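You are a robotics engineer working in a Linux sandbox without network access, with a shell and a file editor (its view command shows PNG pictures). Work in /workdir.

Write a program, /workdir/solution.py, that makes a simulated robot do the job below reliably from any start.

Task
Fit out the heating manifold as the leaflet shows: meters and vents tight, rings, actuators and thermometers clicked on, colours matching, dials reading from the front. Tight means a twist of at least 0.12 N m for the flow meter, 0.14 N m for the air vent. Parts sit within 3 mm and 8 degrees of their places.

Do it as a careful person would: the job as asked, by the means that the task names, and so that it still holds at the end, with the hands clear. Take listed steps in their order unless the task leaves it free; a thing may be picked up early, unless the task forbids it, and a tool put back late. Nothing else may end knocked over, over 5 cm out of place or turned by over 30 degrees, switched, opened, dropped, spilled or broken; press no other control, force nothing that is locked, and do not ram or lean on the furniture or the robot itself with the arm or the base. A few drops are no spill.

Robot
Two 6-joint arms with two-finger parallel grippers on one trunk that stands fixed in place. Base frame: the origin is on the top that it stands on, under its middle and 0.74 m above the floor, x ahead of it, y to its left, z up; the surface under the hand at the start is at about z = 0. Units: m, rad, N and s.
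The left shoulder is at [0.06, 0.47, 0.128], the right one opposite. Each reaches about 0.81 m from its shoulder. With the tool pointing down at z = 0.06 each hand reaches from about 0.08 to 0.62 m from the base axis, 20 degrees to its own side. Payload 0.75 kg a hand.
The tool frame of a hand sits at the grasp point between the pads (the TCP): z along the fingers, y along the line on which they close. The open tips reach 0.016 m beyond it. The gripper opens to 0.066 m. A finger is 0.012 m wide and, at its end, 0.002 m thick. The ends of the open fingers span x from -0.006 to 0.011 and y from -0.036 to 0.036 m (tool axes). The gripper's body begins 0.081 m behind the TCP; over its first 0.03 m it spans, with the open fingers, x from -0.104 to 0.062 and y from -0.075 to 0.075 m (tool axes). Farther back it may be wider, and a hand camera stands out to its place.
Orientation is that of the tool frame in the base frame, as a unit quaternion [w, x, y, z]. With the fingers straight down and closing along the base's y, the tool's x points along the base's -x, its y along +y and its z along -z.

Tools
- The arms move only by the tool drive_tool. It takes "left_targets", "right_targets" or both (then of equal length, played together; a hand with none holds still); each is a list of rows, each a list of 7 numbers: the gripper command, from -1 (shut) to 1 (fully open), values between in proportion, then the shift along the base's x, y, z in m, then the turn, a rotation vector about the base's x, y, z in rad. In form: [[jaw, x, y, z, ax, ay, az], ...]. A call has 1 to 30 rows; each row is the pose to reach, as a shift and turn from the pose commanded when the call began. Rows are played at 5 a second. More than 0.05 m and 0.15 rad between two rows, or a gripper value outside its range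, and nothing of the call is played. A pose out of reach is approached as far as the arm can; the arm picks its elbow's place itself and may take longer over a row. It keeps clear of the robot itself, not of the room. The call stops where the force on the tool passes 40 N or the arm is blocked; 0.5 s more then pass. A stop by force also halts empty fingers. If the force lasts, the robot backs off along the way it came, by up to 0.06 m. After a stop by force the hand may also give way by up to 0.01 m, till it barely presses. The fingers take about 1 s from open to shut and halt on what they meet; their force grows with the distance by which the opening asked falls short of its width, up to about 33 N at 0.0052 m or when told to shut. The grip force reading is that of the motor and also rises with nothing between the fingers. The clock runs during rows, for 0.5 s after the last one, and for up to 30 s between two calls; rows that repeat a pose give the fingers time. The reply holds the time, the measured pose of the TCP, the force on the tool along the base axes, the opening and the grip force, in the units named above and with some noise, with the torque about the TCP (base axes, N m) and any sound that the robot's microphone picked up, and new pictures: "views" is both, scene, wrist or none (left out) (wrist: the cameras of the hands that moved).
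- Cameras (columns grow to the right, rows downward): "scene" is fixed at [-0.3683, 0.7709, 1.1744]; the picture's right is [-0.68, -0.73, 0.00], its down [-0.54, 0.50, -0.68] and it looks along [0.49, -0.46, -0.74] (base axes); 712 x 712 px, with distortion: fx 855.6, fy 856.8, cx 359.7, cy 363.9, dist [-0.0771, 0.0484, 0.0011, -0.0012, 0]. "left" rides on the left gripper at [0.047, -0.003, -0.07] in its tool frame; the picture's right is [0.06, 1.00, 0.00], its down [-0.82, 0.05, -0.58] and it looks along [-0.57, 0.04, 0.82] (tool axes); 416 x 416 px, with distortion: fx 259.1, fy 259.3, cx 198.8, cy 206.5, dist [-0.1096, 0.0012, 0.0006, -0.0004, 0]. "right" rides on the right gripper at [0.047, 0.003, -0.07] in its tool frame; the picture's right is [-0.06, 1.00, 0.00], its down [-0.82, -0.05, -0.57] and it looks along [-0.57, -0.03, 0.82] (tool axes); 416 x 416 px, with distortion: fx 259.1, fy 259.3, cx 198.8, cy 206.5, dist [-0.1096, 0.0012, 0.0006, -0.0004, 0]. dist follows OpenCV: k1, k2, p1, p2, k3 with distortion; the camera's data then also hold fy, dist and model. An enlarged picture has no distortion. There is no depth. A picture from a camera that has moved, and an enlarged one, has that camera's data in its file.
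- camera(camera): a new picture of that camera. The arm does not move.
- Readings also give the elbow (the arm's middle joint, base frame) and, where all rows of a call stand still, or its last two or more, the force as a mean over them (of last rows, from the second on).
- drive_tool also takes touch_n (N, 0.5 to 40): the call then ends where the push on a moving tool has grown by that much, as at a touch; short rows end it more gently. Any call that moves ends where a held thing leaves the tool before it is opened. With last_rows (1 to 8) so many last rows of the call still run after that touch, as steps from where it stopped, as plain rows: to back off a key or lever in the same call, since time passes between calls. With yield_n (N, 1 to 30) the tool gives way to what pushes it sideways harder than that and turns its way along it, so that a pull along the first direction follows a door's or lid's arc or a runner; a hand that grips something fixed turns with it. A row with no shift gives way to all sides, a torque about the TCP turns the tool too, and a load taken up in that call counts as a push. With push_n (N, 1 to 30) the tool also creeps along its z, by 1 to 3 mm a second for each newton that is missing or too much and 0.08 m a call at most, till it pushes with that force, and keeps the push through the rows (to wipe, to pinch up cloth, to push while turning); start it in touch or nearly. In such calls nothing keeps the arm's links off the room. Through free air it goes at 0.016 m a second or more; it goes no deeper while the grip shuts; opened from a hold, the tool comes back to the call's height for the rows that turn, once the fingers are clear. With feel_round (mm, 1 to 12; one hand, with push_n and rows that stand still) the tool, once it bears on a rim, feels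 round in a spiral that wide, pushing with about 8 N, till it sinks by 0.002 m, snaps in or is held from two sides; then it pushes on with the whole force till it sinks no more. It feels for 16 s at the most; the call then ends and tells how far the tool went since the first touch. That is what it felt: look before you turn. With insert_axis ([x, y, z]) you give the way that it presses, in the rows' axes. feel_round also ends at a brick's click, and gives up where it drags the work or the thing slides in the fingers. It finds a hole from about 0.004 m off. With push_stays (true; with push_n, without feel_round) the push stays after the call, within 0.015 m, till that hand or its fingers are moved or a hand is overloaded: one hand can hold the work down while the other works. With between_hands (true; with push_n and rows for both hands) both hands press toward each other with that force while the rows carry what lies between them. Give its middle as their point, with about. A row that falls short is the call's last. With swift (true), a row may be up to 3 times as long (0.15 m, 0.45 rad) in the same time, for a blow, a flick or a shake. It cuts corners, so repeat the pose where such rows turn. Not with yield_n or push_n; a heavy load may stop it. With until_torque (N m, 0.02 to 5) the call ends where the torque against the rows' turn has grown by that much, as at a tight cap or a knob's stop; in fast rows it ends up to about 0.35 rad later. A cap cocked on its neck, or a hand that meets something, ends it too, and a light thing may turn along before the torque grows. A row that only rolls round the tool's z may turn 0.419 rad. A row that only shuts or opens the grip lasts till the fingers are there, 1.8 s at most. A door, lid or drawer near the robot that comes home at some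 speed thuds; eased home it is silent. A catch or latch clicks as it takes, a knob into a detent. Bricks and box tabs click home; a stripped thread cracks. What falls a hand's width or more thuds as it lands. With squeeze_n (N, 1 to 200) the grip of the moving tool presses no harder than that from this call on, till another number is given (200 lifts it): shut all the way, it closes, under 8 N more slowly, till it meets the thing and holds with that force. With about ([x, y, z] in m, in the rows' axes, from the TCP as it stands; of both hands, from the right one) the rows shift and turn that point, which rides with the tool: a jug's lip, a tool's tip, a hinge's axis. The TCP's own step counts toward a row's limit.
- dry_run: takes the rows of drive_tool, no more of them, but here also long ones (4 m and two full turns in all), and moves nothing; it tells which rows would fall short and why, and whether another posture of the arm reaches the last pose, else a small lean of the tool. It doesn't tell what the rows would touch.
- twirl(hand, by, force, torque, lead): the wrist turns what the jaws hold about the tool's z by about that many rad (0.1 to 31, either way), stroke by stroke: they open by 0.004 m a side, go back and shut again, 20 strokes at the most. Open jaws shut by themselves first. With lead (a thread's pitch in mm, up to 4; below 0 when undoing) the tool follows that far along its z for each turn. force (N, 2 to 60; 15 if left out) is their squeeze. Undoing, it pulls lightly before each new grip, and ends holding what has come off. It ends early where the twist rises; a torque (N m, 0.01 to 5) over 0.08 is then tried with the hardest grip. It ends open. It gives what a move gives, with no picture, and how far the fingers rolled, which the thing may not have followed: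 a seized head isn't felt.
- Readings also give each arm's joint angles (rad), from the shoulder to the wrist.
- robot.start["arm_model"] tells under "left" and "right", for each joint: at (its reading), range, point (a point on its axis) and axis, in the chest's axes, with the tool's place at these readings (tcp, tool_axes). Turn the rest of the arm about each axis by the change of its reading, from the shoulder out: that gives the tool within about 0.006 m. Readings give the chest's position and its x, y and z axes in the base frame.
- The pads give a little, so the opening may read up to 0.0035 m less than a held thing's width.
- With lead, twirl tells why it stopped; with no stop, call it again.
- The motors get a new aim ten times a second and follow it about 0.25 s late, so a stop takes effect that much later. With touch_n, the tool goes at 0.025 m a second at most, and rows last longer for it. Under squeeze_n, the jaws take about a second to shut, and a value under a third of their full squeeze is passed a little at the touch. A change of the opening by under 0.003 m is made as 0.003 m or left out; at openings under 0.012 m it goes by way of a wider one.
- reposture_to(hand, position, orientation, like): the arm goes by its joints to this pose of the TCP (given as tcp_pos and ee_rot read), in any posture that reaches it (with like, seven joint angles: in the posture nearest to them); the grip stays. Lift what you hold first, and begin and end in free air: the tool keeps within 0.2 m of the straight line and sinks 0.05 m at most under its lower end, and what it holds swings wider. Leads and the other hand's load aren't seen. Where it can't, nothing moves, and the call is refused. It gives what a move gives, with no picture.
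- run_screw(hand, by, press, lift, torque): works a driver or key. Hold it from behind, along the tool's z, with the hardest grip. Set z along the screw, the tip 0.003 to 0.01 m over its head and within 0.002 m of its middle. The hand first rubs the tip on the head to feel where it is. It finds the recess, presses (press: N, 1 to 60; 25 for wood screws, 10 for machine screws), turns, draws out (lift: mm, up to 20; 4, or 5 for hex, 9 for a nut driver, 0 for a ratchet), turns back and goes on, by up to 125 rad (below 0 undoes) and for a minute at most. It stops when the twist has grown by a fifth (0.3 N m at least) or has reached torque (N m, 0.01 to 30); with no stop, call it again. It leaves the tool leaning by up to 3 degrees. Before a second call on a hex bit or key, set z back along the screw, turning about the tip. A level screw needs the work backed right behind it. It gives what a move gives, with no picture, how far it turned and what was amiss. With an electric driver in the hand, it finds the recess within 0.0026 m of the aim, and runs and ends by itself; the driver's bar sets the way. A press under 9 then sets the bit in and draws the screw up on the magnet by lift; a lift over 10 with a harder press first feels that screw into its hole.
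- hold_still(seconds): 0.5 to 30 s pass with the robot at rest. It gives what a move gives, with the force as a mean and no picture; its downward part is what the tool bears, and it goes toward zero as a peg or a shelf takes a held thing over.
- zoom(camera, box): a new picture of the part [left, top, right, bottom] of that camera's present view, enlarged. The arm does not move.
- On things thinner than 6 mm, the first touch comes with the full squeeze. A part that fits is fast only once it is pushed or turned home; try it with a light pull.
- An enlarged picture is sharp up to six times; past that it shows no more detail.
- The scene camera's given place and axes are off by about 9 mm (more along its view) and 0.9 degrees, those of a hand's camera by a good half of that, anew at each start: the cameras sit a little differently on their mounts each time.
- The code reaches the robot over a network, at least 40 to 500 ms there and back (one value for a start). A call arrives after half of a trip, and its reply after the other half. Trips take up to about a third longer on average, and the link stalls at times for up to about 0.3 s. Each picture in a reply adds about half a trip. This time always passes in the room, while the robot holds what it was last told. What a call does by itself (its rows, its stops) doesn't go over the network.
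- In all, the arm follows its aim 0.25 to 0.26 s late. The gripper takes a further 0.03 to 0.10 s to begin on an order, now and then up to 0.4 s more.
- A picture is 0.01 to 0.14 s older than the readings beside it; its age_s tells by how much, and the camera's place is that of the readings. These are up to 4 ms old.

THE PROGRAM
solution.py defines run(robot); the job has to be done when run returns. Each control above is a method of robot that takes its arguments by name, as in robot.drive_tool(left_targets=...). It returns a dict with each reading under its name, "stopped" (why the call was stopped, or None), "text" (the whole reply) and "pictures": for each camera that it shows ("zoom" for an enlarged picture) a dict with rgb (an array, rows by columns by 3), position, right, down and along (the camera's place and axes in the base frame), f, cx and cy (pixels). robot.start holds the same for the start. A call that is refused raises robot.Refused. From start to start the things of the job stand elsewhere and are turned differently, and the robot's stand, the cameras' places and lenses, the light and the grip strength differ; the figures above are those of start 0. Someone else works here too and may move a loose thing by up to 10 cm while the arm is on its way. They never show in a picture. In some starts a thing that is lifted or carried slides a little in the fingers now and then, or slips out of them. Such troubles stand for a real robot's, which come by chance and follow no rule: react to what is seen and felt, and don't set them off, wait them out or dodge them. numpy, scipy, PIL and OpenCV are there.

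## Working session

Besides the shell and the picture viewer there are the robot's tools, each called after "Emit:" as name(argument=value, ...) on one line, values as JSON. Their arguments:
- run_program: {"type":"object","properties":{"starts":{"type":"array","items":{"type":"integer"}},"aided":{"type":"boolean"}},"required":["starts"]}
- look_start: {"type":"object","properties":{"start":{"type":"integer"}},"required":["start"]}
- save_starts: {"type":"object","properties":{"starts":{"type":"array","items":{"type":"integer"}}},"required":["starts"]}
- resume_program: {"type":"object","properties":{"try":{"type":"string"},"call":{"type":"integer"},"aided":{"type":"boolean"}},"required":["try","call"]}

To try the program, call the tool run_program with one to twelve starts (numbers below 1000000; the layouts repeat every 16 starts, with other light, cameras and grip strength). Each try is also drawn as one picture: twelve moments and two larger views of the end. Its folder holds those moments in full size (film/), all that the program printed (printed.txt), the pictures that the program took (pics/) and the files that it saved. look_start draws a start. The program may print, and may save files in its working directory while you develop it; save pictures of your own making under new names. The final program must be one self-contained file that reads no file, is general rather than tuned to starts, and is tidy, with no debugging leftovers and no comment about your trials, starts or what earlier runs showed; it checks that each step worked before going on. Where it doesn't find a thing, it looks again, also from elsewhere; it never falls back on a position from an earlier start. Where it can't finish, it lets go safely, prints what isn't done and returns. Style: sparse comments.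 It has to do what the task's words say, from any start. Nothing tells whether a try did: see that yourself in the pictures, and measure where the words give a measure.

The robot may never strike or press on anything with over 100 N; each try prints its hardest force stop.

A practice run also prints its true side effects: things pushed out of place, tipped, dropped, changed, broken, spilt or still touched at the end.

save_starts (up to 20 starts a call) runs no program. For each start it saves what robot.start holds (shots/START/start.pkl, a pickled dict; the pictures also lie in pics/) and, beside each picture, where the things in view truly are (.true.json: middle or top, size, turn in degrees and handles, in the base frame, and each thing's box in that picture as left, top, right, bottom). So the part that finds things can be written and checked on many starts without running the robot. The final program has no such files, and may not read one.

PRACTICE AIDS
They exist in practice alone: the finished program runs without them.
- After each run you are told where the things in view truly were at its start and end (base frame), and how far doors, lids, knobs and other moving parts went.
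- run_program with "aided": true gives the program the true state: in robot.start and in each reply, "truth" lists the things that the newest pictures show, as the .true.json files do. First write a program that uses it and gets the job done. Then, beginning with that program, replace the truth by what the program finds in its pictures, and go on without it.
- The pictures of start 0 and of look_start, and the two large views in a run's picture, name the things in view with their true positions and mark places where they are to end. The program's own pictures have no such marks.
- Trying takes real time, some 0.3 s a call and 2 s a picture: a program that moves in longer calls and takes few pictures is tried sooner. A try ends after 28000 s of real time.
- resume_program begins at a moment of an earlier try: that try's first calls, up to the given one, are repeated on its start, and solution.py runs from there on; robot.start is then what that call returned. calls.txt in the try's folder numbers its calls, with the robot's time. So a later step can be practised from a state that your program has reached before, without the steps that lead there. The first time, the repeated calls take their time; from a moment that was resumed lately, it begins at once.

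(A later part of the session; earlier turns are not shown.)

```bash
cd /workdir; cat src/d_arm.py; head -30 src/a_geom.py
```

```text
# ---------------------------------------------------------------- the arms

JOINTS = (0, 1, 3, 4, 5, 6)
OPEN = 0.066
# Prior of the calibration: joint offsets, camera mount (shift, turn), base (shift, turn).
CALIBRATION = np.r_[0.015, 0.012, 0.015, 0.055, 0.04, 0.055, [0.005] * 3, [0.007] * 3,
                    0.03, 0.03, 0.005, 0.004, 0.004, 0.012]
BAND = np.array([0.0042, 0.002, 0.003, 0.0015, 0.001, 0.005])
STIFFNESS = np.array([60, 265, 227, 20, 70, 20])
READING_NOISE = np.r_[[0.00025] * 3, [0.0012] * 3]
# The robot keeps these points of a hand about this far from the foot of its arm.
HAND_POINTS = np.array([(6, -26, -24), (6, 26, -24), (-5, -19, -94), (-5, 19, -94)]) * MM
FOOT_DISTANCES = np.array([138, 138, 168, 168]) * MM


class Mishap(Exception):
    """Something did not go as planned; the step has to look again."""


def floats(values):
    return [float(v) for v in values]


def about(point, v):
    R = rot(v)
    return Pose(point - R @ point, R)


class Chain:
    """Kinematics of one arm as its motors see it."""

    def __init__(self, model, chest):
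        self.axes, self.points, whole = [], [], Pose(chest)
        for j in JOINTS:
            axis, point = np.array(model["axis"][j]), np.array(model["point"][j])
            self.axes.append(whole.R @ unit(axis))
            self.points.append(whole(point))
            whole = whole * about(point, -unit(axis) * model["at"][j])
        self.tool = whole * Pose(model["tcp"], np.array(model["tool_axes"]).T)
        self.tool.R = rot(rotvec(self.tool.R))
        self.limits = np.array([model["range"][j] for j in JOINTS])
        self.shoulder, self.elbow, self.wrist = self.points[1], self.points[2], self.points[4]
        self.upper, self.fore = norm(self.elbow - self.shoulder), norm(self.wrist - self.elbow)
        self.wrist_in_tool = self.tool.inv()(self.wrist)

    def forward(self, q):
        """The tool's pose, and each joint's axis and a point on it."""
        whole, axes, points = Pose(), [], []
        for axis, point, angle in zip(self.axes, self.points, q):
            axes.append(whole.R @ axis)
            points.append(whole(point))
            whole = whole * about(point, axis * angle)
        return whole * self.tool, np.array(axes), np.array(points)

    def pose(self, q):
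        return self.forward(q)[0]

    def jacobian(self, q, point=None):
        tool, axes, points = self.forward(q)
        return np.r_[np.cross(axes, (tool.p if point is None else point) - points).T, axes.T]

    def inverse(self, pose, polish=2):
        """Elbow-up joint angles for a pose, and how far the wrist is from full stretch."""
        def elevation(v):
            return np.arctan2(v[2], v[0])

        to = pose(self.wrist_in_tool) - self.shoulder
        slack = self.upper + self.fore - norm(to)
        span = np.clip(norm(to), 0.05, self.upper + self.fore - 1e-4)
        upper = np.arctan2(to[2], np.hypot(*to[:2])) + np.arccos(
            (self.upper ** 2 + span ** 2 - self.fore ** 2) / (2 * self.upper * span))
        bend = np.arccos((span ** 2 - self.upper ** 2 - self.fore ** 2) / (2 * self.upper * self.fore))
        q = np.zeros(6)
        q[0] = np.arctan2(to[1], to[0]) * self.axes[0][2]
        q[1] = elevation(self.elbow - self.shoulder) - upper
        q[2] = wrap(elevation(self.wrist - self.elbow) - (upper - bend) - q[1])
        rest = self.pose(q).R.T @ pose.R
        roll, pitch = self.tool.R.T @ self.axes[3], self.tool.R.T @ self.axes[4]
        frame = np.c_[roll, pitch, np.cross(roll, pitch)]
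        q[3:] = Rotation.from_matrix(frame.T @ rest @ frame).as_euler("XYX")
        q[5] *= np.sign(self.axes[3] @ self.axes[5])
        for _ in range(polish if slack > 0.002 else 0):
            q += np.linalg.lstsq(self.jacobian(q), pose.minus(self.pose(q)), rcond=1e-3)[0]
        return q, slack


class Arm:
    """An arm that learns from its camera where its hand truly is, and allows for its joints' friction."""

    def __init__(self, robot, name):
        self.robot, self.name = robot, name
        self.chain = Chain(robot.start["arm_model"][name], robot.start["chest position"])
        self.forget()
        self.lean = np.zeros(6)
        self.jaw = 1.0
        self.held = self.hold = None
        self.target = None
        self.sounds = ""
        self.casts = []
        self.read(robot.start)
        self.aim = self.reading.R
        self.mount = self.reading.inv() * View(robot.start["pictures"][name]).given

    def read(self, reply):
        w, x, y, z = reply[self.name + "_ee_rot"]
        self.reading = Pose(reply[self.name + "_tcp_pos"], Rotation.from_quat([x, y, z, w]).as_matrix())
        self.q = self.chain.inverse(self.reading)[0]
        self.width = reply[self.name + "_gripper_width"]
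        self.force = np.array(reply[self.name + "_ft_force"])
        self.torque = np.array(reply[self.name + "_ft_torque"])
        self.sounds += str(reply.get("heard") or "")

    # ---- where the hand truly is

    def forget(self):
        self.error, self.error_covariance = np.zeros(18), np.diag(CALIBRATION ** 2)
        self.sightings, self.local = [], np.zeros(3)

    def base(self):
        return Pose(self.error[12:15] + self.local) * about(self.chain.shoulder, self.error[15:])

    @property
    def shoulder(self):
        return self.chain.shoulder + self.error[12:15]

    def true_pose(self, q):
        return self.base() * self.chain.pose(q + self.error[:6])

    @property
    def pose(self):
        return self.true_pose(self.q)

    @property
    def true_mount(self):
        return self.mount.moved(self.error[6:9], self.error[9:12])

    def joints_for(self, pose, polish=2):
        q, slack = self.chain.inverse(self.base().inv() * pose, polish)
        return q - self.error[:6], slack

    def allows(self, q):
        inside = np.all((q > self.chain.limits[:, 0] + 0.05) & (q < self.chain.limits[:, 1] - 0.05))
        return inside and abs(q[3]) < 1.5 and q[4] > 0.25

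    def cramp(self, tool):
        """By about how much a pose is too near to the arm's foot."""
        return np.max(FOOT_DISTANCES - np.linalg.norm(tool(HAND_POINTS) - (*self.shoulder[:2], 0.03), axis=1))

    def near_trunk(self, tool):
        return norm(self.base().inv()(tool.p)[:2]) < 0.22

    def passes_trunk(self, tool):
        out, trunk = (tool.p - self.shoulder)[:2], -self.chain.shoulder[:2]
        along = unit(out) @ trunk
        return 0 < along < norm(out) - 0.11 and norm(trunk - along * unit(out)) < 0.11

    def reaches(self, pose, spare=0.007):
        q, slack = self.joints_for(pose, 0)
        return slack > spare and self.allows(q)

    def within_reach(self, pose):
        """The pose, with the fingers swung outwards as far as the arm needs to get there."""
        sideways = unit(np.cross(pose.p - self.shoulder, EZ))
        for angle in np.arange(0, 1.0, 0.01):
            swung = pose.moved(0, sideways * angle)
            if norm(swung(self.chain.wrist_in_tool) - self.shoulder) < self.chain.upper + self.chain.fore - 0.004:
                if swung.p[2] < 0.06 or self.joints_for(swung, 0)[0][4] < self.chain.limits[4, 1] - 0.04:
                    break
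        return swung

    def camera_model(self, q):
        """The camera's pose and its derivative by the calibration; for q None, in the tool's frame."""
        slope = np.zeros((6, 18))
        if q is None:
            slope[:, 6:12] = np.eye(6)
            return self.true_mount, slope
        tool = self.true_pose(q)
        camera = tool * self.true_mount
        slope[:, :6] = self.chain.jacobian(q + self.error[:6], self.base().inv()(camera.p))
        slope[:, 6:12] = np.kron(np.eye(2), tool.R)
        slope[:, 12:] = np.eye(6)
        slope[:3, 15:] = np.cross(np.eye(3), camera.p - self.chain.shoulder).T
        return camera, slope

    def calibrate(self, q, camera, covariance):
        self.sightings.append((q, camera, np.linalg.inv(covariance)))
        if len(self.sightings) > 50:
            del self.sightings[20]
        for _ in range(4 if len(self.sightings) < 12 else 1):
            normal = np.diag(CALIBRATION ** -2)
            pull = -normal @ self.error
            for q, seen, information in self.sightings:
                expected, slope = self.camera_model(q)
                miss = seen.minus(expected)
                weight = information / (1 + (miss @ information @ miss / 40 if len(self.sightings) > 8 else 0))
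                normal = normal + slope.T @ weight @ slope
                pull = pull + slope.T @ weight @ miss
            self.error_covariance = np.linalg.inv(normal)
            self.error = self.error + self.error_covariance @ pull

    def fingers(self, tool=None):
        tool = self.pose if tool is None else tool
        return [(FINGERS[side], tool * Pose(side * EY * self.width / 2)) for side in (-1, 1)]

    def look(self):
        """A picture, taken again if the hand had not come to rest."""
        for _ in range(3):
            reply = self.robot.camera(camera=self.name)
            self.sounds += str(reply.get("heard") or "")
            view = View(reply["pictures"][self.name])
            before, self.reading = self.reading, view.given * self.mount.inv()
            if norm(self.reading.minus(before) / READING_NOISE) < 2.5:
                break
        view.q = self.q = self.chain.inverse(self.reading)[0]
        if len(self.casts) < 12:
            self.casts.append(colour_cast(view))
        view.pose, view.casts = self.camera_model(view.q)[0], self.casts
        return view

    def sight(self, view, bodies, chosen, on_hand=False, focus=None):
        """Fits bodies of known place and learns from it; what error is left at the focus is allowed for locally."""
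        q, self.local = None if on_hand else view.q, np.zeros(3)
        view.pose, slope = self.camera_model(q)
        noise = np.diag(READING_NOISE ** 2) * (0.2 if on_hand else 1)
        prior = slope @ self.error_covariance @ slope.T + 9 * noise
        fit = Fit(view, bodies, chosen, view.pose.p, np.linalg.cholesky(prior).T)
        spread = np.sqrt(np.trace(prior[:3, :3])) / 0.15 + np.sqrt(np.trace(prior[3:, 3:]))
        if spread > 0.03:
            fit.search((12, 8, 4) if spread > 0.06 else (5,), 9000 if spread > 0.06 else 600)
        fit.refine((4, 3, 2, 1.5) if spread > 0.03 else (3, 1.5, 1.5))
        seen = fit.motion().inv() * view.pose
        good = fit.count > (40 if on_hand else 90) and fit.share > 0.5
        if good:
            information = np.linalg.inv(fit.covariance) - 0.999 * np.eye(6)
            unbiased = np.linalg.solve(information, np.linalg.solve(fit.covariance, fit.x))
            covariance = fit.freedom.T @ np.linalg.inv(information) @ fit.freedom
            self.calibrate(q, fit.motion(unbiased).inv() * view.pose, 3 * covariance + noise)
            if focus is not None:
                self.local = np.clip(0.7 * (focus - (self.camera_model(q)[0] * seen.inv())(focus)), -0.002, 0.002)
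        view.pose = self.camera_model(view.q)[0]
        return good

    # ---- moving

    def lag(self, q, lean):
        """How far the joints' aim lies beyond where they come to rest."""
        _, axes, points = self.chain.forward(q)
        lever = np.cross(axes, points[5] - points)[:, 2]
        return lean * (BAND + np.abs(lever) * (0, 0.018, 0.012, 0, 0, 0)) + lever * (0, 0.035, 0.03, 0, 0, 0)

    def present_aim(self):
        """The joints' aim: known from the last move if the hand bears on something, else from where it rests."""
        return self.q + self.lag(self.q, self.lean) if self.target is None else self.target

    def send(self, rows, target):
        rows = [[self.jaw] + floats(row) for row in rows]
        reply = self.robot.drive_tool(**{self.name + "_targets": rows})
        self.read(reply)
        short = re.search(r"out of reach\D*(\d+)", reply["text"])
        stopped = reply["stopped"] or (f"the {self.name} hand fell short in row {short[1]}" if short else "")
        last = re.search(r"in row (\d+)", stopped)
        if "measured one" in stopped:
            self.aim, self.target, self.lean = self.reading.R, self.q, np.zeros(6)
        else:
            self.aim = rot(rows[min(int(last[1]), len(rows)) - 1 if last else -1][4:]) @ self.aim
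            self.target = None if stopped else target
        return stopped

    def play(self, aims, jaw=None, bearing=False):
        """Sends the rows for a list of joint aims."""
        self.jaw = self.jaw if jaw is None else float(np.clip(2 * jaw / OPEN - 1, -1, 1))
        miss = rotvec(self.aim @ self.chain.pose(aims[0]).R.T)
        offset = np.r_[0, 0, 0, np.linalg.lstsq(self.chain.jacobian(aims[0])[3:, 3:], miss, rcond=0.05)[0]]
        poses = [self.chain.pose(aims[0] + offset)]
        for before, q in zip(aims, aims[1:]):
            step = self.chain.pose(q + offset).minus(poses[-1])
            count = int(max(norm(step[:3]) / 0.047, norm(step[3:]) / 0.14)) + 1
            poses += [self.chain.pose(between + offset) for between in np.linspace(before, q, count + 1)[1:]]
        stopped = ""
        while len(poses) > 1 and not stopped:
            rows = []
            for pose in poses[1:31]:
                row = pose.minus(poses[0])
                if rows and norm(row[3:]) > 2.6:
                    break
                rows.append(row)
            poses = poses[len(rows):]
            stopped = self.send(rows, aims[-1] if bearing else None)
        if stopped and not bearing:
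            raise Mishap(stopped)

    def roll(self, by):
        """Turns the last joint alone, clockwise as seen from the wrist; returns the twist that it meets."""
        count, sense = int(abs(by) / 0.415) + 1, np.sign(self.chain.axes[5] @ self.chain.tool.axis)
        rows = [np.r_[0, 0, 0, self.aim[:, 2] * by * (k + 1) / count] for k in range(count)]
        self.lean[5] = sense * np.sign(by)
        stopped = self.send(rows, self.present_aim() + sense * by * np.eye(6)[5])
        if stopped:
            raise Mishap(stopped)
        return -self.torque @ self.reading.axis

    def anchor(self):
        """Tells the arm outright where it is, so that the way in which the tool is aimed is known."""
        aim = self.chain.pose(self.q + self.lag(self.q, 0))
        x, y, z, w = Rotation.from_matrix(aim.R).as_quat()
        self.read(self.robot.reposture_to(hand=self.name, position=floats(aim.p), orientation=floats([w, x, y, z]),
                                          like=floats(np.insert(self.q, 2, 0))))
        self.aim, self.target, self.lean = aim.R, None, np.zeros(6)

    def way(self, corners, start=None, step=0.01):
        """Joint angles along a way from corner to corner (true poses) that bends round the shoulder."""
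        way, centre = [self.q if start is None else start], self.shoulder * (1, 1, 0)
        for corner in corners:
            first, last = way[-1], self.joints_for(self.within_reach(corner))[0]
            begin = self.true_pose(first)
            a, b = begin.p - centre, corner.p - centre
            turn = heading(b) - heading(a)
            b, axis = rot(-EZ * turn) @ b, rot(-EZ * turn) @ corner.axis
            count = int(max(norm(corner.p - begin.p), abs(last[5] - first[5]) / 10, norm(axis - begin.axis) / 3) / step)
            for t in np.arange(1, count + 1) / (count + 1):
                bent = Pose(a + t * (b - a), rot(t * swing(begin.axis, axis)) @ begin.R)
                q = self.joints_for(self.within_reach(Pose(centre, rot(EZ * t * turn)) * bent), 0)[0]
                q[5] = first[5] + t * (last[5] - first[5])
                way.append(q)
            way.append(last)
        return np.array(way)

    def permits(self, tool, opening):
        """Whether the robot would let the hand come down to a pose, which it won't close to its own body."""
        if self.cramp(tool) < -0.04 and not self.near_trunk(tool):
            return True
        deeper = tool.moved(0.002 * (unit(self.shoulder - tool.p) - EZ))
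        way = self.way([self.pose.moved(EZ * 0.1), tool.moved(EZ * 0.15), deeper], step=0.03)
        origin = Pose(self.chain.pose(self.present_aim()).p, self.aim)
        rows = [self.chain.pose(way[k]).minus(origin) for k in np.linspace(1, len(way) - 1, 14).round().astype(int)]
        for before, row in zip(rows, rows[1:]):
            if before[3:] @ row[3:] < -4:
                row[3:] -= 2 * np.pi * unit(row[3:])
        reply = self.robot.dry_run(**{self.name + "_targets": [[2 * opening / OPEN - 1] + floats(row) for row in rows]})
        return not re.search(r"14 \(row \d+: the arm would meet (?!the other)", reply["text"])

    def follow(self, corners, speed=0.04, jaw=None, bearing=False):
        """Goes along the corners at so many metres a row, easing out at the end."""
        way = self.way(corners)
        steps = [self.chain.pose(b).minus(self.chain.pose(a)) for a, b in zip(way, way[1:])]
        cost = np.r_[0, np.cumsum([max(norm(s[:3]) / speed, norm(s[3:]) / 0.125, 1e-6) for s in steps])]
        marks, rate = [cost[-1]], min(0.004 / speed, 0.5)
        while marks[-1] > 1e-9:
            marks.append(max(marks[-1] - min(rate, 0.35 + 0.5 * marks[-1]), 0))
            rate = min(2 * rate, 1)
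        stops = np.array([np.interp(marks[::-1], cost, way[:, j]) for j in range(6)]).T
        aims = [self.present_aim()]
        for before, q in zip(stops, stops[1:]):
            self.lean = np.clip(self.lean + (q - before) / 0.001, -1, 1)
            aims.append(q + self.lag(q, self.lean))
        self.play(aims, jaw, bearing)

    def nudge(self, goal):
        """A short move in which each joint that has to turn is taken through its dead band."""
        aims = [self.present_aim()]
        wanted = self.joints_for(goal)[0] - self.q
        turns = np.abs(wanted) > (0.0005, 0.0006, 0.0007, 0.0015, 0.0015, 0.006)
        wanted, self.lean = wanted * turns, np.where(turns, np.sign(wanted), self.lean)
        step = self.chain.jacobian(self.q) @ wanted
        count = int(max(norm(step[:3]) / 0.006, norm(step[3:]) / 0.05)) + 1
        aims += [q + self.lag(q, self.lean) for q in np.linspace(self.q, self.q + wanted, count + 1)[1:]]
        self.play(aims + aims[-1:])

    def settle(self, goal, tolerance, point=(0, 0, TIP), tries=3):
        """Nudges until a point that rides with the tool is where the goal puts it; returns the miss."""
        goal = self.within_reach(goal)
        for left in range(tries, -1, -1):
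            miss = norm((goal(point) - self.pose(point)) * (1, 1, 0.5))
            if not left or miss < tolerance and norm(goal.minus(self.pose)[3:]) < 0.02:
                return miss
            self.nudge(goal)

    def bear(self, goal, force=0.0):
        """Aims at a pose near by and bears straight down there, whatever holds the hand back."""
        q = self.joints_for(goal)[0]
        loaded = q - force * self.chain.jacobian(q)[2] / STIFFNESS
        first = self.present_aim()
        self.lean = np.clip((loaded - self.q) / 0.005, -1, 1)
        last = loaded + self.lag(q, self.lean)
        count = int(norm(self.chain.pose(last).p - self.chain.pose(first).p) / 0.006) + 1
        self.play([*np.linspace(first, last, count + 1), last], bearing=True)

    def grip(self, opening):
        self.play([self.present_aim()] * 2, opening, self.target is not None)


def hand_pose(p, yaw, tilt=0.0):
    """Fingers down; yaw is the way the camera looks, and tilt swings the fingers that way."""
    return Pose(p, rot(EZ * yaw) @ rot(-EY * tilt) @ DOWN)
import itertools
import re

import numpy as np
import cv2
from scipy import ndimage
from scipy.optimize import linear_sum_assignment
from scipy.spatial import ConvexHull
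from scipy.spatial.transform import Rotation

MM = 0.001
EX, EY, EZ = np.eye(3)
DOWN = np.diag([-1.0, 1.0, -1.0])


# ---------------------------------------------------------------- geometry

def rot(v):
    return cv2.Rodrigues(np.array(v, float))[0]


def rotvec(R):
    return Rotation.from_matrix(R).as_rotvec()


def norm(v):
    return float(np.linalg.norm(v))


def unit(v):
```

```bash
cd /workdir; cat src/e_world.py; cat exp/first.py exp/all.py; cat dev/harness.py
```

```text
# ---------------------------------------------------------------- what is where

class Thing:
    def __init__(self, kind, pose):
        self.kind, self.pose = kind, pose
        self.range = np.inf
        self.site = None
        self.held = False
        self.dial_read = False

    @property
    def body(self):
        return self.kind.solids, self.pose

    @property
    def middle(self):
        return self.pose(EZ * self.kind.height / 2)

    @property
    def upright(self):
        return self.pose.axis[2] > 0.97

    @property
    def loose(self):
        return self.site is None and not self.held

    def overlaps(self, other):
        return norm(self.middle - other.middle) < 0.4 * (self.kind.width + other.kind.width)


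class Site:
    """The place of a part; under is the site that carries it, and stops are where it was set down on its way."""

    def __init__(self, kind, name, manifold, x, y, under=None):
        self.kind, self.name, self.under = kind, f"{kind.name} {name}", under
        self.pose = manifold * Pose([x * MM, y * MM, kind.seat])
        self.thing = None
        self.clicked = self.done = False
        self.mishaps = 0
        self.stops = []

    def askew(self, pose):
        """By how much a dial in this pose is turned from the way it has to read."""
        return wrap(pose.yaw - self.pose.yaw) if self.kind.dial else 0.0


def locate(view, parts, others, starts, shift, turn, doubt=0.012):
    """The best fit and pose of some bodies that stand together on the table, from several starts."""
    results = []
    for x, y, yaw in starts:
        pose = Pose([x, y, 0], rot(EZ * yaw))
        for wide in (True, False):
            bodies = [(solids, pose * at) for solids, at in parts] + others
            play = freedom([shift, shift, 0], [0, 0, turn]) if wide else freedom(0.007, [doubt, doubt, 0.03])
            fit = Fit(view, bodies, range(len(parts)), pose.p, play, 4 if wide else 3)
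            fit.search((12, 8, 5), 3000) if wide else fit.search((8, 4), 600).refine()
            pose = fit.motion() * pose
        results.append((fit, pose))
    return max(results, key=lambda result: result[0].count * result[0].share)


def borne_out(fit, gain):
    """Whether edges and colours together show a thing; the clearer its edges, the less its colours count."""
    if fit.count >= 60:
        return gain > np.interp(fit.share, [0.42, 0.5, 0.6, 0.7], [3, 2, 1.4, -0.3])
    return fit.count >= 18 and fit.share > 0.6 and gain > np.interp(fit.share, [0.8, 0.95], [1.4, 1])


def flat(view, pose):
    """The pose on the table that looks the same from this view."""
    return Pose(view.on_level(view.project(pose.p), 0), rot(EZ * pose.yaw))


def dial_angle(view, pose, others):
    """How far the top of a dial's scale is turned from the x axis of its pose, or None if it can't be read."""
    angles, radii = np.meshgrid(np.radians(np.arange(360)), np.arange(4, 16, 0.5))
    x, y = radii * np.cos(angles), radii * np.sin(angles)
    points = pose(np.stack([x, y, 33.8 + 0 * x], -1) * MM)
    uv, distance = view.project(points), np.linalg.norm(points - view.pose.p, axis=-1)
    clear = view.free(uv) & (cast(others, view.pose.p, view.rays(uv).reshape(-1, 3))[0].reshape(x.shape) > distance)

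    def spectrum(ink, weight):
        total, count = (ndimage.gaussian_filter1d(a, 25, mode="wrap") for a in (ink * weight, weight + 1e-6))
        return np.fft.rfft(unit((ink - total / count) * weight * np.sqrt(radii)))

    wanted = spectrum(ndimage.map_coordinates(DIAL_PRINT, [180 - 10 * x, 180 - 10 * y], order=1), np.ones(x.shape))
    matches = []
    for shift in itertools.product(np.arange(-2, 3) * 0.5 * MM, repeat=2):
        ink = -np.log(view.sample(view.project(points + pose.R[:, :2] @ shift)).min(-1) + 10)
        matches.append(np.fft.irfft(spectrum(ink, clear) * wanted.conj()).sum(0))
    match = np.max(matches, 0)
    best = wrap(angles[0, match.argmax()])
    rival = match[np.abs(wrap(angles[0] - best)) > 0.3].max()
    return best if match.max() > max(0.55, 1.25 * rival) else None


class World:
    """The furniture and the parts, in a frame that is tied to the manifold as the scene camera first saw it."""

    def __init__(self):
        self.solids = manifold_solids()
        self.manifold = self.easel = self.tray = None
        self.easel_proof = 0
        self.robot = []
        self.things, self.sites, self.present = [], [], []
        self.lost = {kind: [] for kind in KINDS}
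        # Poses of a hand that went wrong, and things that could not be had, while working on the present site.
        self.shunned, self.letdowns = [], []

    def furniture(self):
        pieces = [(self.solids, self.manifold), (EASEL, self.easel), (TRAY, self.tray)]
        return [piece for piece in pieces if piece[1] is not None]

    def bodies(self, but=()):
        return self.furniture() + [thing.body for thing in self.things if thing not in but]

    def loose(self, kind):
        return [thing for thing in self.things if thing.kind is kind and thing.loose]

    def missing(self, kind):
        return max(kind.count - sum(thing.kind is kind for thing in self.things), 0)

    def lose(self, thing):
        self.things.remove(thing)
        self.lost[thing.kind].append(thing.middle)
        if thing.site:
            thing.site.thing, thing.site.clicked, thing.site.done = None, False, False

    # ---- furniture

    def find_furniture(self, view, doubt):
        """Looks for the manifold and what stands round it; doubt is how far off the camera's axes may be."""
        dark = ndimage.binary_opening(view.rgb.max(2) < 0.55 * np.median(view.rgb.max(2)), iterations=5)
        view.blocked = ndimage.binary_dilation(dark, iterations=3)
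        starts = [(0.3, y, 0) for y in (-0.2, -0.08, 0.04, 0.16, 0.28)]
        fit, pose = locate(view, [(self.solids, Pose())], [], starts, 0.06, 0.2, doubt)
        if fit.count > 110 and fit.share > 0.52:
            self.manifold = self.manifold or flat(view, pose)
            view.pose = self.manifold * pose.inv() * view.pose
            self.find_easel(view, [])
            self.find_tray(view)

    def find_easel(self, view, hand):
        starts = [(*self.manifold([0.16, y, 0])[:2], self.manifold.yaw + turn)
                  for y in (-0.08, 0, 0.08) for turn in (-0.25, 0, 0.25)]
        fit, pose = locate(view, [(EASEL, Pose())], self.furniture()[:1] + hand, starts, 0.05, 0.12)
        if fit.count * fit.share >= self.easel_proof:
            self.easel, self.easel_proof = flat(view, pose), fit.count * fit.share

    def find_tray(self, view):
        stock = [THERMOMETERS["blue"], THERMOMETERS["red"], VENT, VENT] + [METER] * 4
        parts = [(TRAY, Pose())] + [(kind.solids, Pose(slot + EZ * (TRAY_TOP - kind.stem)))
                                    for kind, slot in zip(stock, SLOTS)]
        starts = [(x, y, yaw) for x in (0.27, 0.41) for y in (0.22, 0.33, 0.44, 0.55, 0.66) for yaw in (-0.3, 0.3)
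                  if view.free(view.project([x, y, TRAY_TOP]))]
        if starts:
            fit, pose = locate(view, parts, self.furniture(), starts, 0.04, 0.2)
            if fit.count > 150 and fit.share > 0.6:
                self.tray = flat(view, pose)

    def refit(self, view, hand, index, doubt):
        """The pose of a piece of furniture, corrected by a picture if it shows enough of it."""
        pose = self.furniture()[index][1]
        fit = Fit(view, self.bodies() + hand, [index], pose.p, freedom([doubt, doubt, 0], [0, 0, 6 * doubt]), 4)
        fit.search((7, 4), 600).refine()
        return fit.motion() * pose if fit.count > 60 and fit.share > 0.6 else pose

    def read_labels(self, views):
        """The colour of each station's label."""
        misfit = np.zeros((len(STATIONS), len(ROOMS)))
        for view in views:
            for row, y in zip(misfit, STATIONS):
                spots = [(x, y + dy, 4.2) for x in (-92, -89, -82, -79) for dy in range(-20, 21, 4)]
                patch = Patch(view, [(self.solids, self.manifold)], view.project(self.manifold(np.array(spots) * MM)))
                row += patch.misfit[patch.seen][:, [STUFF.index(colour) for colour in ROOMS]].sum(0)
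        rooms = [ROOMS[k] for k in linear_sum_assignment(misfit)[1]]
        self.solids = manifold_solids(rooms)
        return rooms

    def lay_out(self, rooms):
        """The sites in the leaflet's order."""
        def site(kind, name, x, y, under=None):
            self.sites.append(Site(kind, name, self.manifold, x, y, under))
            return self.sites[-1]

        stations = list(zip(rooms, STATIONS))
        meters = [(room, y, site(METER, "for " + room, ROW, y)) for room, y in stations[::-1]]
        site(VENT, "on the supply bar", ROW, VENT_Y)
        site(VENT, "on the return bar", -ROW, VENT_Y)
        for room, y, meter in meters:
            site(COLLAR, "for " + room, ROW, y, meter)
        rings = [(room, y, site(RING, "for " + room, -ROW, y)) for room, y in stations]
        for room, y, ring in rings:
            site(ACTUATORS[room], "on its valve", -ROW, y, ring)
        site(THERMOMETERS["red"], "on the supply bar", ROW, WELL_Y)
        site(THERMOMETERS["blue"], "on the return bar", -ROW, WELL_Y)

    def levels(self, p):
        """The heights on which a thing may rest over this point."""
        x, y, _ = self.manifold.inv()(p) / MM
        if self.tray and TRAY[0].distance(self.tray.inv()([[p[0], p[1], 0.01]]))[0] < 0:
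            return [TRAY_TOP]
        for solids, pose, margin in [(EASEL_BULK, self.easel, 0)] + [(*body, 0.02) for body in self.robot]:
            if solids[0].distance(pose.inv()([[p[0], p[1], 0.002]]))[0] < margin:
                return []
        if -97.5 < x < 77.5 and -180 < y < 210:
            return [4 * MM] + [58 * MM] * bool(abs(x) < 65)
        return [0.0]

    # ---- parts

    def judge(self, view, others, thing):
        """The pose of a resting thing that fits the picture, near to the one that it has; else None."""
        kind, middle, pose = thing.kind, thing.middle, thing.pose
        patch = patch_around(view, others, middle, kind.radius + 0.004)
        for play in (freedom([0.004, 0.004, 0.0004], [0, 0, 0 if abs(pose.axis[2]) > 0.999 else 0.15]),
                     freedom(0.004, 0.15)):
            near, far = (Fit(view, [(kind.solids, pose)] + others, [0], middle, play, 2.5) for _ in range(2))
            fit = max(near.refine(), far.search((7, 4), 500).refine(), key=lambda fit: fit.count)
            pose = fit.motion() * pose
            _, gain, in_sight = patch.gain((kind.solids, pose))
            if in_sight > 0.6 and borne_out(fit, gain):
                return pose
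            if gain < -0.3 or norm(middle - view.pose.p) > 0.2:
                break
        return None

    def survey(self, view, hand):
        """Drops the loose things that are gone, measures those seen better than before, and adds the new ones."""
        if self.tray is None:
            self.find_tray(view)
        elif view.inside(view.project(self.tray.p), 40) and norm(view.pose.p - self.tray.p) < SIGHT:
            self.tray = self.refit(view, hand, 2, 0.003)
        doubted, guesses, self.present = [], [], []
        for thing in list(self.things):
            distance = norm(thing.middle - view.pose.p)
            if thing.loose and distance < min(SIGHT, 2.5 * thing.range) and in_view(view, thing.middle):
                patch = patch_around(view, self.bodies([thing]) + hand, thing.middle, thing.kind.radius)
                total, gain, in_sight = patch.gain(thing.body)
                if in_sight > 0.7 and gain < -0.7:
                    self.lose(thing)
                elif in_sight > 0.6 and (distance < 0.85 * thing.range or gain < 1.2):
                    doubted.append(thing)
                    guesses.append((1.1 * total, Thing(thing.kind, thing.pose)))
        guesses += self.guesses(view, self.bodies(doubted) + hand)
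        for _, guess in sorted(guesses, key=lambda guess: -guess[0] * (1.3 if guess[1].upright else 1)):
            replaced = [thing for thing in self.things if guess.overlaps(thing)]
            given_up = sum(thing.kind is guess.kind and guess.overlaps(thing) for thing in self.letdowns) > 1
            if all(thing in doubted for thing in replaced) and not given_up:
                pose = self.judge(view, self.bodies(replaced) + hand, guess)
                if pose is not None:
                    thing = self.replace(replaced, guess.kind, pose)
                    thing.range = norm(thing.middle - view.pose.p)
                    doubted = [other for other in doubted if other not in replaced]
                    self.present.append(thing)
        for thing in self.present:
            if thing.kind.dial and thing.pose.axis[2] > 0.5 and thing.range < 0.3:
                self.read_dial(view, thing, hand)

    def replace(self, things, kind, pose):
        """Puts a thing in the place of some others; one of its kind among them is taken to be the same."""
        thing = next((thing for thing in things if thing.kind is kind), Thing(kind, pose))
        thing.pose = Pose(pose.p, rot(swing(thing.pose.axis, pose.axis)) @ thing.pose.R)
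        self.things = [other for other in self.things if other not in things] + [thing]
        return thing

    def check_site(self, view, site, hand):
        """Whether the site's thing is there; measures how high it stands and how its dial is turned."""
        thing, kind = site.thing, site.kind
        others = self.bodies([thing]) + hand
        pose = Pose([*site.pose.p[:2], kind.seat if site.clicked else thing.pose.p[2]], thing.pose.R)
        play = freedom([0.0004, 0.0004, 0.0004 if site.clicked else 0.003], [0.01, 0.01, 0])
        fit = Fit(view, [(kind.solids, pose)] + others, [0], pose.p, play, 2.5).search((4,), 300).refine()
        fitted = fit.motion() * pose
        good = fit.count >= 15 and fit.share > 0.55 and norm((fitted.p - pose.p)[:2]) < 0.002
        thing.pose = Pose([*pose.p[:2], fitted.p[2]], pose.R) if good else pose
        if kind.dial:
            self.read_dial(view, thing, hand)
        gain = patch_around(view, others, thing.middle, kind.radius).gain(thing.body)[1]
        return gain > (np.interp(fit.count * fit.share, [45, 90], [-0.3, -1.3]) if good or site.clicked else 0.7)

    def read_dial(self, view, thing, hand):
        angle = dial_angle(view, thing.pose, self.bodies([thing]) + hand)
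        if angle is not None:
            thing.pose, thing.dial_read = thing.pose * Pose(R=rot(EZ * angle)), True
        return angle

    def guesses(self, view, bodies):
        """Things that would account for patches of colour that the bodies do not explain, each with its score."""
        kinds = [kind for kind in KINDS if self.missing(kind) or self.loose(kind)]
        grid = np.stack(np.meshgrid(*(np.arange(0, n, 2) for n in view.size)), -1)
        whole = Patch(view, bodies, grid.reshape(-1, 2), 4)
        shape = grid.shape[:2]
        expected = whole.stuff.reshape(shape)
        usual = np.min([np.where(ndimage.binary_dilation(expected == stuff, iterations=2).ravel(),
                                 whole.misfit[:, stuff], np.inf) for stuff in np.unique(expected)], 0)
        floor = view.on_level(grid, 0.02).reshape(-1, 3)
        leaflet = ndimage.binary_dilation(whole.owner.reshape(shape) == 1, iterations=3).ravel()
        near = (np.linalg.norm(floor - view.pose.p, axis=1) < SIGHT) & ~leaflet
        guesses = []
        marks = [(kind, *mark) for kind in kinds for mark in kind.marks[:2 if self.lost[kind] else 1]]
        for kind, stuff, height in marks:
            marked = near & (whole.misfit[:, stuff] < np.minimum(usual - 1, 0))
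            labels, count = ndimage.label(ndimage.binary_closing(marked.reshape(shape), iterations=2))
            sizes = np.bincount(labels.ravel() * marked, minlength=count + 1)
            for label in np.argsort(-sizes[1:])[:8] + 1:
                if sizes[label] < 7:
                    break
                uv = grid.reshape(-1, 2)[(labels.ravel() == label) & marked].mean(0)
                across = kind.width * view.f[0] / 2 / norm(view.on_level(uv, 0.03) - view.pose.p)
                if 0.06 * across ** 2 < sizes[label] < 4 * across ** 2:
                    guesses += self.postures(view, bodies, kind, uv, stuff, height)
        stands = [Thing(site.kind, Pose([*site.pose.p[:2], site.kind.entered])) for site in self.sites
                  if site.thing is None and self.lost[site.kind] and (site.under is None or site.under.done)]
        stands += [Thing(kind, self.tray * Pose(slot + EZ * (TRAY_TOP - kind.stem)))
                   for kind in kinds if kind.stem and self.tray for slot in SLOTS]
        for thing in stands:
            if self.missing(thing.kind) and in_view(view, thing.middle) and norm(thing.middle - view.pose.p) < SIGHT:
                total, gain, _ = whole.gain(thing.body)
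                guesses += [(1.2 * total, thing)] * bool(gain > 0)
        return guesses

    def postures(self, view, bodies, kind, uv, stuff, height):
        """The likeliest ways in which a thing rests whose mark shows at this pixel."""
        patch = patch_around(view, bodies, view.on_level(uv, 0.03), 1.6 * kind.radius, 44)
        guesses, dropped = [], any(p[2] > 0.06 for p in self.lost[kind])
        for level in (0.0, TRAY_TOP) + (4 * MM, 58 * MM) * dropped:
            # A ring does not stay on its edge on top of a bar.
            for tilt in [0] if kind is RING and level > TRAY_TOP else kind.tilts:
                options = []
                for yaw in np.arange(16) * np.pi / 8 if 0.1 < tilt < 3 else [0]:
                    R = rot(EZ * yaw) @ rot(EY * tilt)
                    z = kind.resting(R, level) - kind.stem * (tilt == 0 and level == TRAY_TOP)
                    mark = view.on_level(uv, z + R[2, 2] * height)
                    thing = Thing(kind, Pose(mark - R[:, 2] * height, R))
                    if level not in self.levels(thing.middle):
                        continue
                    shown = patch.rays[cast([thing.body], patch.eye, patch.rays)[1] == stuff]
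                    if len(shown):
                        thing.pose.p += mark - view.on_level(view.project(patch.eye + shown.mean(0)), mark[2])
                        total, gain, in_sight = patch.gain(thing.body)
                        options += [(total, thing)] * bool(gain > 0.4 and in_sight > 0.6)
                guesses += sorted(options, key=lambda option: -option[0])[:1]
        return guesses


SIGHT = 0.42


def in_view(view, point):
    off = point - view.pose.p
    return off @ view.pose.axis > 0.6 * norm(off) and view.inside(view.project(point), 8)
def main(job):
    job.prepare()
    job.fit(job.world.sites[0])
def run(robot): devrun(robot,main)
def run(robot): devrun(robot,Job.run)
import os, sys, io, traceback, functools
class Rec:
    """Records every call; keeps pictures as png."""
    def __init__(s,robot,n0=0):
        s._r=robot; s.start=robot.start; s.Refused=robot.Refused; s.n=n0; s.calls=[]; s.t=robot.start.get('t',0); s.truth=robot.start.get('truth'); s.npic=0
    def __getattr__(s,name):
        if name.startswith('_'): raise AttributeError(name)
        def call(**kw):
            s.n+=1
            try: r=getattr(s._r,name)(**kw)
            except s.Refused as e:
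                s.calls.append((s.n,name,kw,('refused',str(e)))); log('REFUSED',name,e); raise
            s.t=r.get('t',s.t)
            if r.get('truth'): s.truth=r['truth']
            s.calls.append((s.n,name,kw,{k:v for k,v in r.items() if k not in('pictures','arm_model')})); s.last=r
            for p in (r.get('pictures') or {}).values(): p['call']=s.n; s.npic+=1
            if r.get('stopped'): log('STOPPED:',r['stopped'])
            if r.get('heard'): log('HEARD',r['heard'])
            return r
        return call
REC=None; SUMMARY=[]; T0=time.time(); LOGF=None
def log(*a):
    line=(f'[{REC.n} {REC.t:.0f}s] ' if REC else '')+' '.join(str(x) for x in a)
    if LOGF: LOGF.write(line+'\n'); LOGF.flush()
    else: print(line)
def pack(r):
    r=dict(r)
    if r.get('pictures'):
        r['pictures']={k:{**p,'rgb':cv2.imencode('.png',np.asarray(p['rgb']),[cv2.IMWRITE_PNG_COMPRESSION,1])[1]} for k,p in r['pictures'].items()}
    return r
def unpack(r):
    r=dict(r)
    if r.get('pictures'): r['pictures']={k:{**p,'rgb':cv2.imdecode(p['rgb'],1)} for k,p in r['pictures'].items()}
    return r
def _consts():
    c={'kind:'+k.name:k for k in KINDS}
    c.update({n:globals()[n] for n in ('TRAY','EASEL','TRUNK','ARM_BASE')}); c.update({f'finger{s}':f for s,f in FINGERS.items()}); return c
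class _P(pickle.Pickler):
    def __init__(s,h): super().__init__(h); s.ids={id(v):k for k,v in _consts().items()}
    def persistent_id(s,o):
        if isinstance(o,Rec) or type(o).__name__=='Replay': return 'robot'
        if isinstance(o,type) and globals().get(o.__name__) is o: return 'class:'+o.__name__
        return s.ids.get(id(o))
def dump(o,f):
    with open(f,'wb') as h: _P(h).dump(o)
def load(f,robot=None):
    c=_consts()
    class _U(pickle.Unpickler):
        def persistent_load(s,i): return robot if i=='robot' else c[i] if i in c else globals()[i[6:]]
    return _U(open(f,'rb')).load()
def _vget(s):
    d={k:v for k,v in s.__dict__.items() if k not in('image','tones','smooth','rgb','blocked')}
    d['png']=cv2.imencode('.png',s.rgb,[cv2.IMWRITE_PNG_COMPRESSION,3])[1]; return d
def _vset(s,d):
    s.__dict__.update(d)
    if 'png' in d:
        s.rgb=cv2.imdecode(s.__dict__.pop('png'),1); s.image=s.rgb.astype(np.float32); s.blocked=np.zeros(s.rgb.shape[:2],bool)
        s.smooth=cv2.GaussianBlur(s.image,(0,0),0.7); s.casts=d.get('casts') or [np.zeros(3)]
View.__getstate__=_vget; View.__setstate__=_vset
_vinit=View.__init__
def _v2(s,p): _vinit(s,p); s.call=p.get('call',0)
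View.__init__=_v2
def P6(d): return np.round(d*U,1)
def mm(p): return np.round(np.asarray(p)*1000,1)
def wrapm(cls,name,before=None,after=None):
    f=getattr(cls,name) if isinstance(cls,type) else cls[name]
    @functools.wraps(f)
    def g(*a,**k):
        if before: before(*a,**k)
        t=time.process_time(); r=f(*a,**k); CPU[name]=CPU.get(name,0)+time.process_time()-t
        if after: after(r,*a,**k)
        return r
    setattr(cls,name,g) if isinstance(cls,type) else cls.__setitem__(name,g)
CPU={}
def tdesc(t): return f'{t.kind.name}@{mm(t.pose.p)} tilt {np.degrees(np.arccos(np.clip(t.pose.axis[2],-1,1))):.0f}'
def hdesc(a,p): return f'{a.name[0].upper()} {mm(p.p)} yaw {np.degrees(p.yaw-np.pi)%360:.0f} tilt {np.degrees(np.arccos(np.clip(-p.axis[2],-1,1))):.0f} q {a.joints_for(p)[0].round(2)}'
def tru(thing,arm=None):
    T=REC.truth; T=T.get('things') if isinstance(T,dict) else T
    arm=arm or JOB[0].active
    if not T or arm is None: return ''
    key=thing.kind.name.split()[-1]; c=[(arm.base()(t['centre'])-thing.middle,t) for t in T if key in t['name'] and 'centre' in t]
    if not c: return ''
    d,t=min(c,key=lambda x:norm(x[0]))
    return f"TRUE{mm(d)} tilt {t.get('tilt')} z {t['centre'][2]}" if norm(d)<0.3 else ''
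JOB=[None]; COUNT=[]
def instrument():
    os.makedirs('v',exist_ok=True)
    def ck(job,site,*a):
        dump(job,f'ck_{REC.n}.pkl'); log('=====',site.name,f'real {time.time()-T0:.0f}')
    wrapm(Job,'fit',ck,lambda r,job,site: (log('done' if site.done else 'NOT DONE',site.name),site.done or SUMMARY.append('NOT DONE '+site.name)))
    def step(job,f,*a):
        if f.__name__ in('fetch','deliver','fasten'): dump(job,f'ck_{REC.n}.pkl'); log('--',f.__name__)
    wrapm(Job,'attempt',step)
    wrapm(Job,'recover',lambda job,arm: (log('MISHAP','w',mm(arm.width),hdesc(arm,arm.pose)),COUNT.append(1)))
    LAST=[None]; mi=Mishap.__init__
    def m2(s,*a): mi(s,*a); LAST[0]=a
    Mishap.__init__=m2
    wrapm(Job,'choose',None,lambda r,*a: log('choose',tdesc(r[3]),hdesc(r[1],r[2]),'cost %.1f'%r[0]) if r[0]<np.inf else log('nothing to choose'))
    wrapm(Plan,'shove',None,lambda r,p,*a: log('SHOVE',tdesc(p.thing),*((hdesc(r[1],r[2]),mm(r[3]),'cost %.1f'%r[0]) if r[0]<np.inf else ['impossible'])))
    wrapm(Job,'search',lambda job,kinds,*a: log('search',[(k.name,job.world.missing(k)) for k in kinds if job.world.missing(k)]),
          lambda r,job,kinds,*a: log('searched, missing',[(k.name,job.world.missing(k)) for k in kinds if job.world.missing(k)]))
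    S={}
    def s0(w,view,hand):
        S['t']=list(w.things); dump((w,view,hand),f'v/{view.call}.pkl')
    def s1(r,w,view,hand):
        for t in S['t']:
            if t not in w.things: log('   gone',tdesc(t),'view',view.call)
        for t in w.things:
            if t not in S['t']: log('   found',tdesc(t),'view',view.call,f'range {t.range:.2f}')
    wrapm(World,'lose',lambda w,t: log('   lose',tdesc(t)))
    wrapm(World,'survey',s0,s1); wrapm(World,'guesses'); wrapm(globals(),'route'); wrapm(globals(),'lookout'); wrapm(Arm,'way')
    wrapm(World,'find_furniture',None,lambda r,w,v,d: (log('furniture',round(w.easel_proof),[(mm(p.p)[:2],round(p.yaw,2)) for _,p in w.furniture()]),dump(v,'v/scene.pkl')))
    wrapm(World,'read_dial',None,lambda r,*a: log('   dial',r if r is None else round(np.degrees(r),1)))
    wrapm(World,'check_site',lambda w,view,site,hand: dump((w,view,hand,w.sites.index(site)),f'v/{view.call}s.pkl'),lambda r,w,v,site,hand: log('   site',r,site.thing and mm(site.thing.pose.p[2]),FITS[-1],tru(site.thing)))
    def sg0(a,view,*x,**k): S['cam']=a.camera_model(view.q)[0]
    def sg1(r,a,view,*x,**k):
        if not r or len(a.sightings)<9 or norm(view.pose.p-S['cam'].p)>0.001: log('   sight',r,FITS[-1],'cam change',P6(view.pose.minus(S['cam'])),'local',mm(a.local))
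    wrapm(Arm,'sight',sg0,sg1)
    FITS=[]
    wrapm(Fit,'refine',None,lambda r,f,*a,**k: FITS.append(f'{f.count}/{f.share:.2f}') or FITS.__delitem__(slice(0,-5)))
    def h0(job,a,view): S['hold']=a.hold; dump((job.world,view,a),f'v/{view.call}h.pkl')
    wrapm(Job,'check_hold',h0,lambda r,job,a,view: log('   hold',FITS[-2:],'change',P6(a.hold.minus(S['hold'])),'slant',round(np.degrees(slant(a.hold)),1),'w',mm(a.width),tru(a.held,a)))
    def st0(a,*x,**k): S['n']=REC.n
    wrapm(Arm,'settle',st0,lambda r,a,goal,tol,*x: log('   settle',mm(r),'of',mm(tol),'in',REC.n-S['n']))
    def b1(r,a,goal,force=0,**k):
        log('   bear',force,'miss',mm(a.pose.p-goal.p),'F',a.force,('origin z %.1f'%((a.pose*a.hold).p[2]*1000)) if a.held else '')
    wrapm(Arm,'bear',None,b1)
    TW=[]
    wrapm(Arm,'roll',None,lambda r,a,by: TW.append(('%d' if by>.2 else '(%d)')%round(r*100)) if by>0 else None)
    def g1(r,a,o):
        if o==0: log('   shut',mm(a.width))
        elif TW: log('   twists',*TW,'z',mm(a.pose.p[2])); TW.clear()
    wrapm(Arm,'grip',None,g1)
    def pm(r,a,tool,op):
        if REC.calls and REC.calls[-1][1]=='dry_run' and S.get('dry')!=REC.n: S['dry']=REC.n; log('   permits',r,'cramp',mm(a.cramp(tool)),hdesc(a,tool),str(REC.calls[-1][3].get('text'))[:110])
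    wrapm(Arm,'permits',None,pm)
    wrapm(Job,'set_down',lambda job,a,goal: log('   set down',mm(goal.p),hdesc(a,goal*a.hold.inv())))
    wrapm(Job,'insert',lambda job,a,site,goal: log('   insert',mm(goal.p),hdesc(a,goal*a.hold.inv())))
def devrun(robot,main,ck=None):
    global REC,LOGF
    REC=Rec(robot,int(ck.split('_')[-1][:-4]) if ck else 0); LOGF=open('log.txt','w'); instrument()
    globals()['print']=lambda *a,**k: log('PRINT',*a) if not k else __import__('builtins').print(*a,**k)
    try:
        JOB[0]=load(ck,REC) if ck else Job(REC); main(JOB[0])
    except Exception: traceback.print_exc(file=sys.stdout); traceback.print_exc(file=LOGF)
    finally:
        pickle.dump((pack(robot.start),REC.calls),open('calls.pkl','wb'))
        log('cpu',{k:round(v) for k,v in CPU.items()})
        print(f'calls {REC.n} pics {REC.npic} sim {REC.t:.0f}s real {time.time()-T0:.0f}s cpu {time.process_time():.0f}s mishaps {len(COUNT)}',*SUMMARY,file=sys.stdout)
```

```bash
cd /workdir; ls -t dev/t_mount*; cat $(ls -t dev/t_mount*.py | head -1); sed -n 130,258p src/a_geom.py
```

```text
dev/t_mount3.py
dev/t_mount2.py
dev/t_mount.py
exec(open('/workdir/dev/t_mount.py').read().split('part=')[0])
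part=int(sys.argv[1])
for f in sorted(glob.glob('/workdir/dev/md/*.pkl'))[::-1][part::2]:
    for name,(a,width,vs,w) in load(f).items():
        m=with_rgb(vs[0],np.mean([v.image for v in vs],0))
        ref,q=calib(a,width,[m]*2)
        a.forget(); a.width=width; n=0
        for v in vs:
            a.q=v.q; n+=a.sight(v,w.furniture()+a.fingers(),[0])
        t0=tip(a)
        a.sight(m,a.fingers(Pose()),[0,1],on_hand=True); t1=tip(a)
        a.sight(m,a.fingers(Pose()),[0,1],on_hand=True); t2=tip(a); q=LAST[-1]
        new=np.array([a.true_pose(v.q)(EZ*TIP) for v in vs])*1000
        a.forget()
        for k,v in enumerate(vs):
            a.q=v.q
            if k<2: a.sight(v,a.fingers(Pose()),[0,1],on_hand=True)
            a.sight(v,w.furniture()+a.fingers(),[0])
        old=np.array([a.true_pose(v.q)(EZ*TIP) for v in vs])*1000
        print(os.path.basename(f)[:-4],name,len(vs)-n,*np.round(t0-ref,1),round(norm(t1-ref),1),round(norm(t2-ref),1),round(np.abs(new-old).max(),1),q.split('/')[1],flush=True)
        return np.stack(planes, -1).reshape(uv.shape[:-1] + (-1,))


# ---------------------------------------------------------------- solids

class Lathe:
    """A turned solid; its profile is a chain of (radius, height) in mm."""

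    def __init__(self, stuff, profile, at=(0, 0)):
        self.stuff = STUFF.index(stuff)
        self.profile = np.array(profile, float) * MM
        self.at = np.array([at[0], at[1], 0]) * MM
        low, high = self.profile[:, 1].min(), self.profile[:, 1].max()
        self.middle = self.at + EZ * (low + high) / 2
        self.girth, self.half = self.profile[:, 0].max(), (high - low) / 2
        self.radius = np.hypot(self.girth, self.half)
        self.corners = np.array([(*xy, z) for r, z in self.profile for xy in polygon(r, 8, self.at[:2])])

    def distance(self, points):
        off = points - self.middle
        return np.maximum(np.hypot(off[:, 0], off[:, 1]) - self.girth, np.abs(off[:, 2]) - self.half)

    def cast(self, eye, d):
        o = eye - self.at
        best = np.full(len(d), np.inf)
        dd, od, oo = d[:, 0] ** 2 + d[:, 1] ** 2, d[:, :2] @ o[:2], o[:2] @ o[:2]
        for (r0, z0), (r1, z1) in zip(self.profile, self.profile[1:]):
            if abs(z1 - z0) < 1e-9:
                t = (z0 - o[2]) / d[:, 2]
                rr = oo + t * (2 * od + t * dd)
                best = np.where((t > 0) & (t < best) & ((rr - r0 * r0) * (rr - r1 * r1) <= 0), t, best)
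                continue
            k = (r1 - r0) / (z1 - z0)
            r = r0 + k * (o[2] - z0)
            a, b = dd - (k * d[:, 2]) ** 2, od - r * k * d[:, 2]
            root = np.sqrt(b * b - a * (oo - r * r))
            for t in ((-b - root) / a, (-b + root) / a):
                z = o[2] + t * d[:, 2]
                best = np.where((t > 0) & (t < best) & ((z - z0) * (z - z1) <= 0), t, best)
        return best

    def curves(self, eye, spacing):
        for r, z in self.profile:
            if r > 0:
                a = np.linspace(0, 2 * np.pi, int(2 * np.pi * r / spacing) + 6, endpoint=False)
                c, s = np.cos(a), np.sin(a)
                yield self.at + np.c_[r * c, r * s, z + 0 * a], np.c_[-s, c, 0 * a]
        o = eye - self.at
        for (r0, z0), (r1, z1) in zip(self.profile, self.profile[1:]):
            if abs(z1 - z0) > 1.5 * spacing:
                cos = (r0 + (r1 - r0) / (z1 - z0) * (o[2] - z0)) / max(np.hypot(o[0], o[1]), 1e-9)
                if abs(cos) < 1:
                    for a in np.arctan2(o[1], o[0]) + np.array([-1, 1]) * np.arccos(cos):
                        out = np.array([np.cos(a), np.sin(a), 0])
                        yield segment(self.at + r0 * out + z0 * EZ, self.at + r1 * out + z1 * EZ, spacing)


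class Hull:
    """The convex hull of some corners (mm); without edges it only hides other things."""

    def __init__(self, stuff, corners, edges=True):
        self.stuff = STUFF.index(stuff)
        self.corners = np.array(corners, float) * MM
        hull = ConvexHull(self.corners)
        self.planes = np.unique(hull.equations.round(9), axis=0)
        self.edges = sorted({tuple(np.sort(np.delete(hull.simplices[a], k)))
                             for a, around in enumerate(hull.neighbors) for k, b in enumerate(around)
                             if edges and hull.equations[a, :3] @ hull.equations[b, :3] < 0.9999})
        self.middle = self.corners.mean(0)
        self.radius = np.linalg.norm(self.corners - self.middle, axis=1).max()

    def distance(self, points):
        return (self.planes[:, :3] @ points.T + self.planes[:, 3:]).max(0)

    def cast(self, eye, d):
        rate = d @ self.planes[:, :3].T
        t = -(self.planes[:, :3] @ eye + self.planes[:, 3]) / rate
        enter, leave = np.where(rate < 0, t, -np.inf).max(1), np.where(rate > 0, t, np.inf).min(1)
        return np.where((enter <= leave) & (enter > 0), enter, np.inf)

    def curves(self, eye, spacing):
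        for a, b in self.edges:
            if norm(self.corners[a] - self.corners[b]) > spacing:
                yield segment(self.corners[a], self.corners[b], spacing)


def segment(a, b, spacing):
    n = int(norm(b - a) / spacing + 0.37) + 1
    return a + np.outer((np.arange(n) + 0.5) / n, b - a), np.tile(unit(b - a), (n, 1))


def prism(stuff, outline, low, high, edges=True, order=(0, 1, 2)):
    corners = np.array([(a, b, z) for a, b in outline for z in (low, high)])
    return Hull(stuff, corners[:, order], edges)


def box(stuff, x0, x1, y0, y1, z0, z1, edges=True):
    return prism(stuff, [(x0, y0), (x1, y0), (x1, y1), (x0, y1)], z0, z1, edges)


def polygon(radius, sides, at=(0, 0), phase=0.0):
    a = phase + 2 * np.pi * np.arange(sides) / sides
    return np.c_[np.cos(a), np.sin(a)] * radius + at


def skin(solid, spacing):
    """Points all over a convex solid."""
    weights = np.array([(a, b, 16 - a - b) for a in range(17) for b in range(17 - a)]) / 16
    points = (weights @ solid.corners[ConvexHull(solid.corners).simplices]).reshape(-1, 3)
    return np.r_[solid.corners, points[np.unique(np.round(points / spacing), axis=0, return_index=True)[1]]]


def cast(bodies, eye, rays):
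    """Distance to the first surface along each ray, its stuff and its body (-1: the table)."""
    with np.errstate(all="ignore"):
        depth = np.full(len(rays), 9.0)
        stuff = np.full(len(rays), STUFF.index("wood"))
        owner = np.full(len(rays), -1)
        for index, (solids, pose) in enumerate(bodies):
            o, d = pose.inv()(eye), rays @ pose.R
            for solid in solids:
                to = solid.middle - o
                near = np.flatnonzero((d @ to) ** 2 >= to @ to - solid.radius ** 2)
                if len(near):
                    t = solid.cast(o, d[near])
                    first = t < depth[near]
                    near = near[first]
                    depth[near], stuff[near], owner[near] = t[first], solid.stuff, index
    return depth, stuff, owner
```

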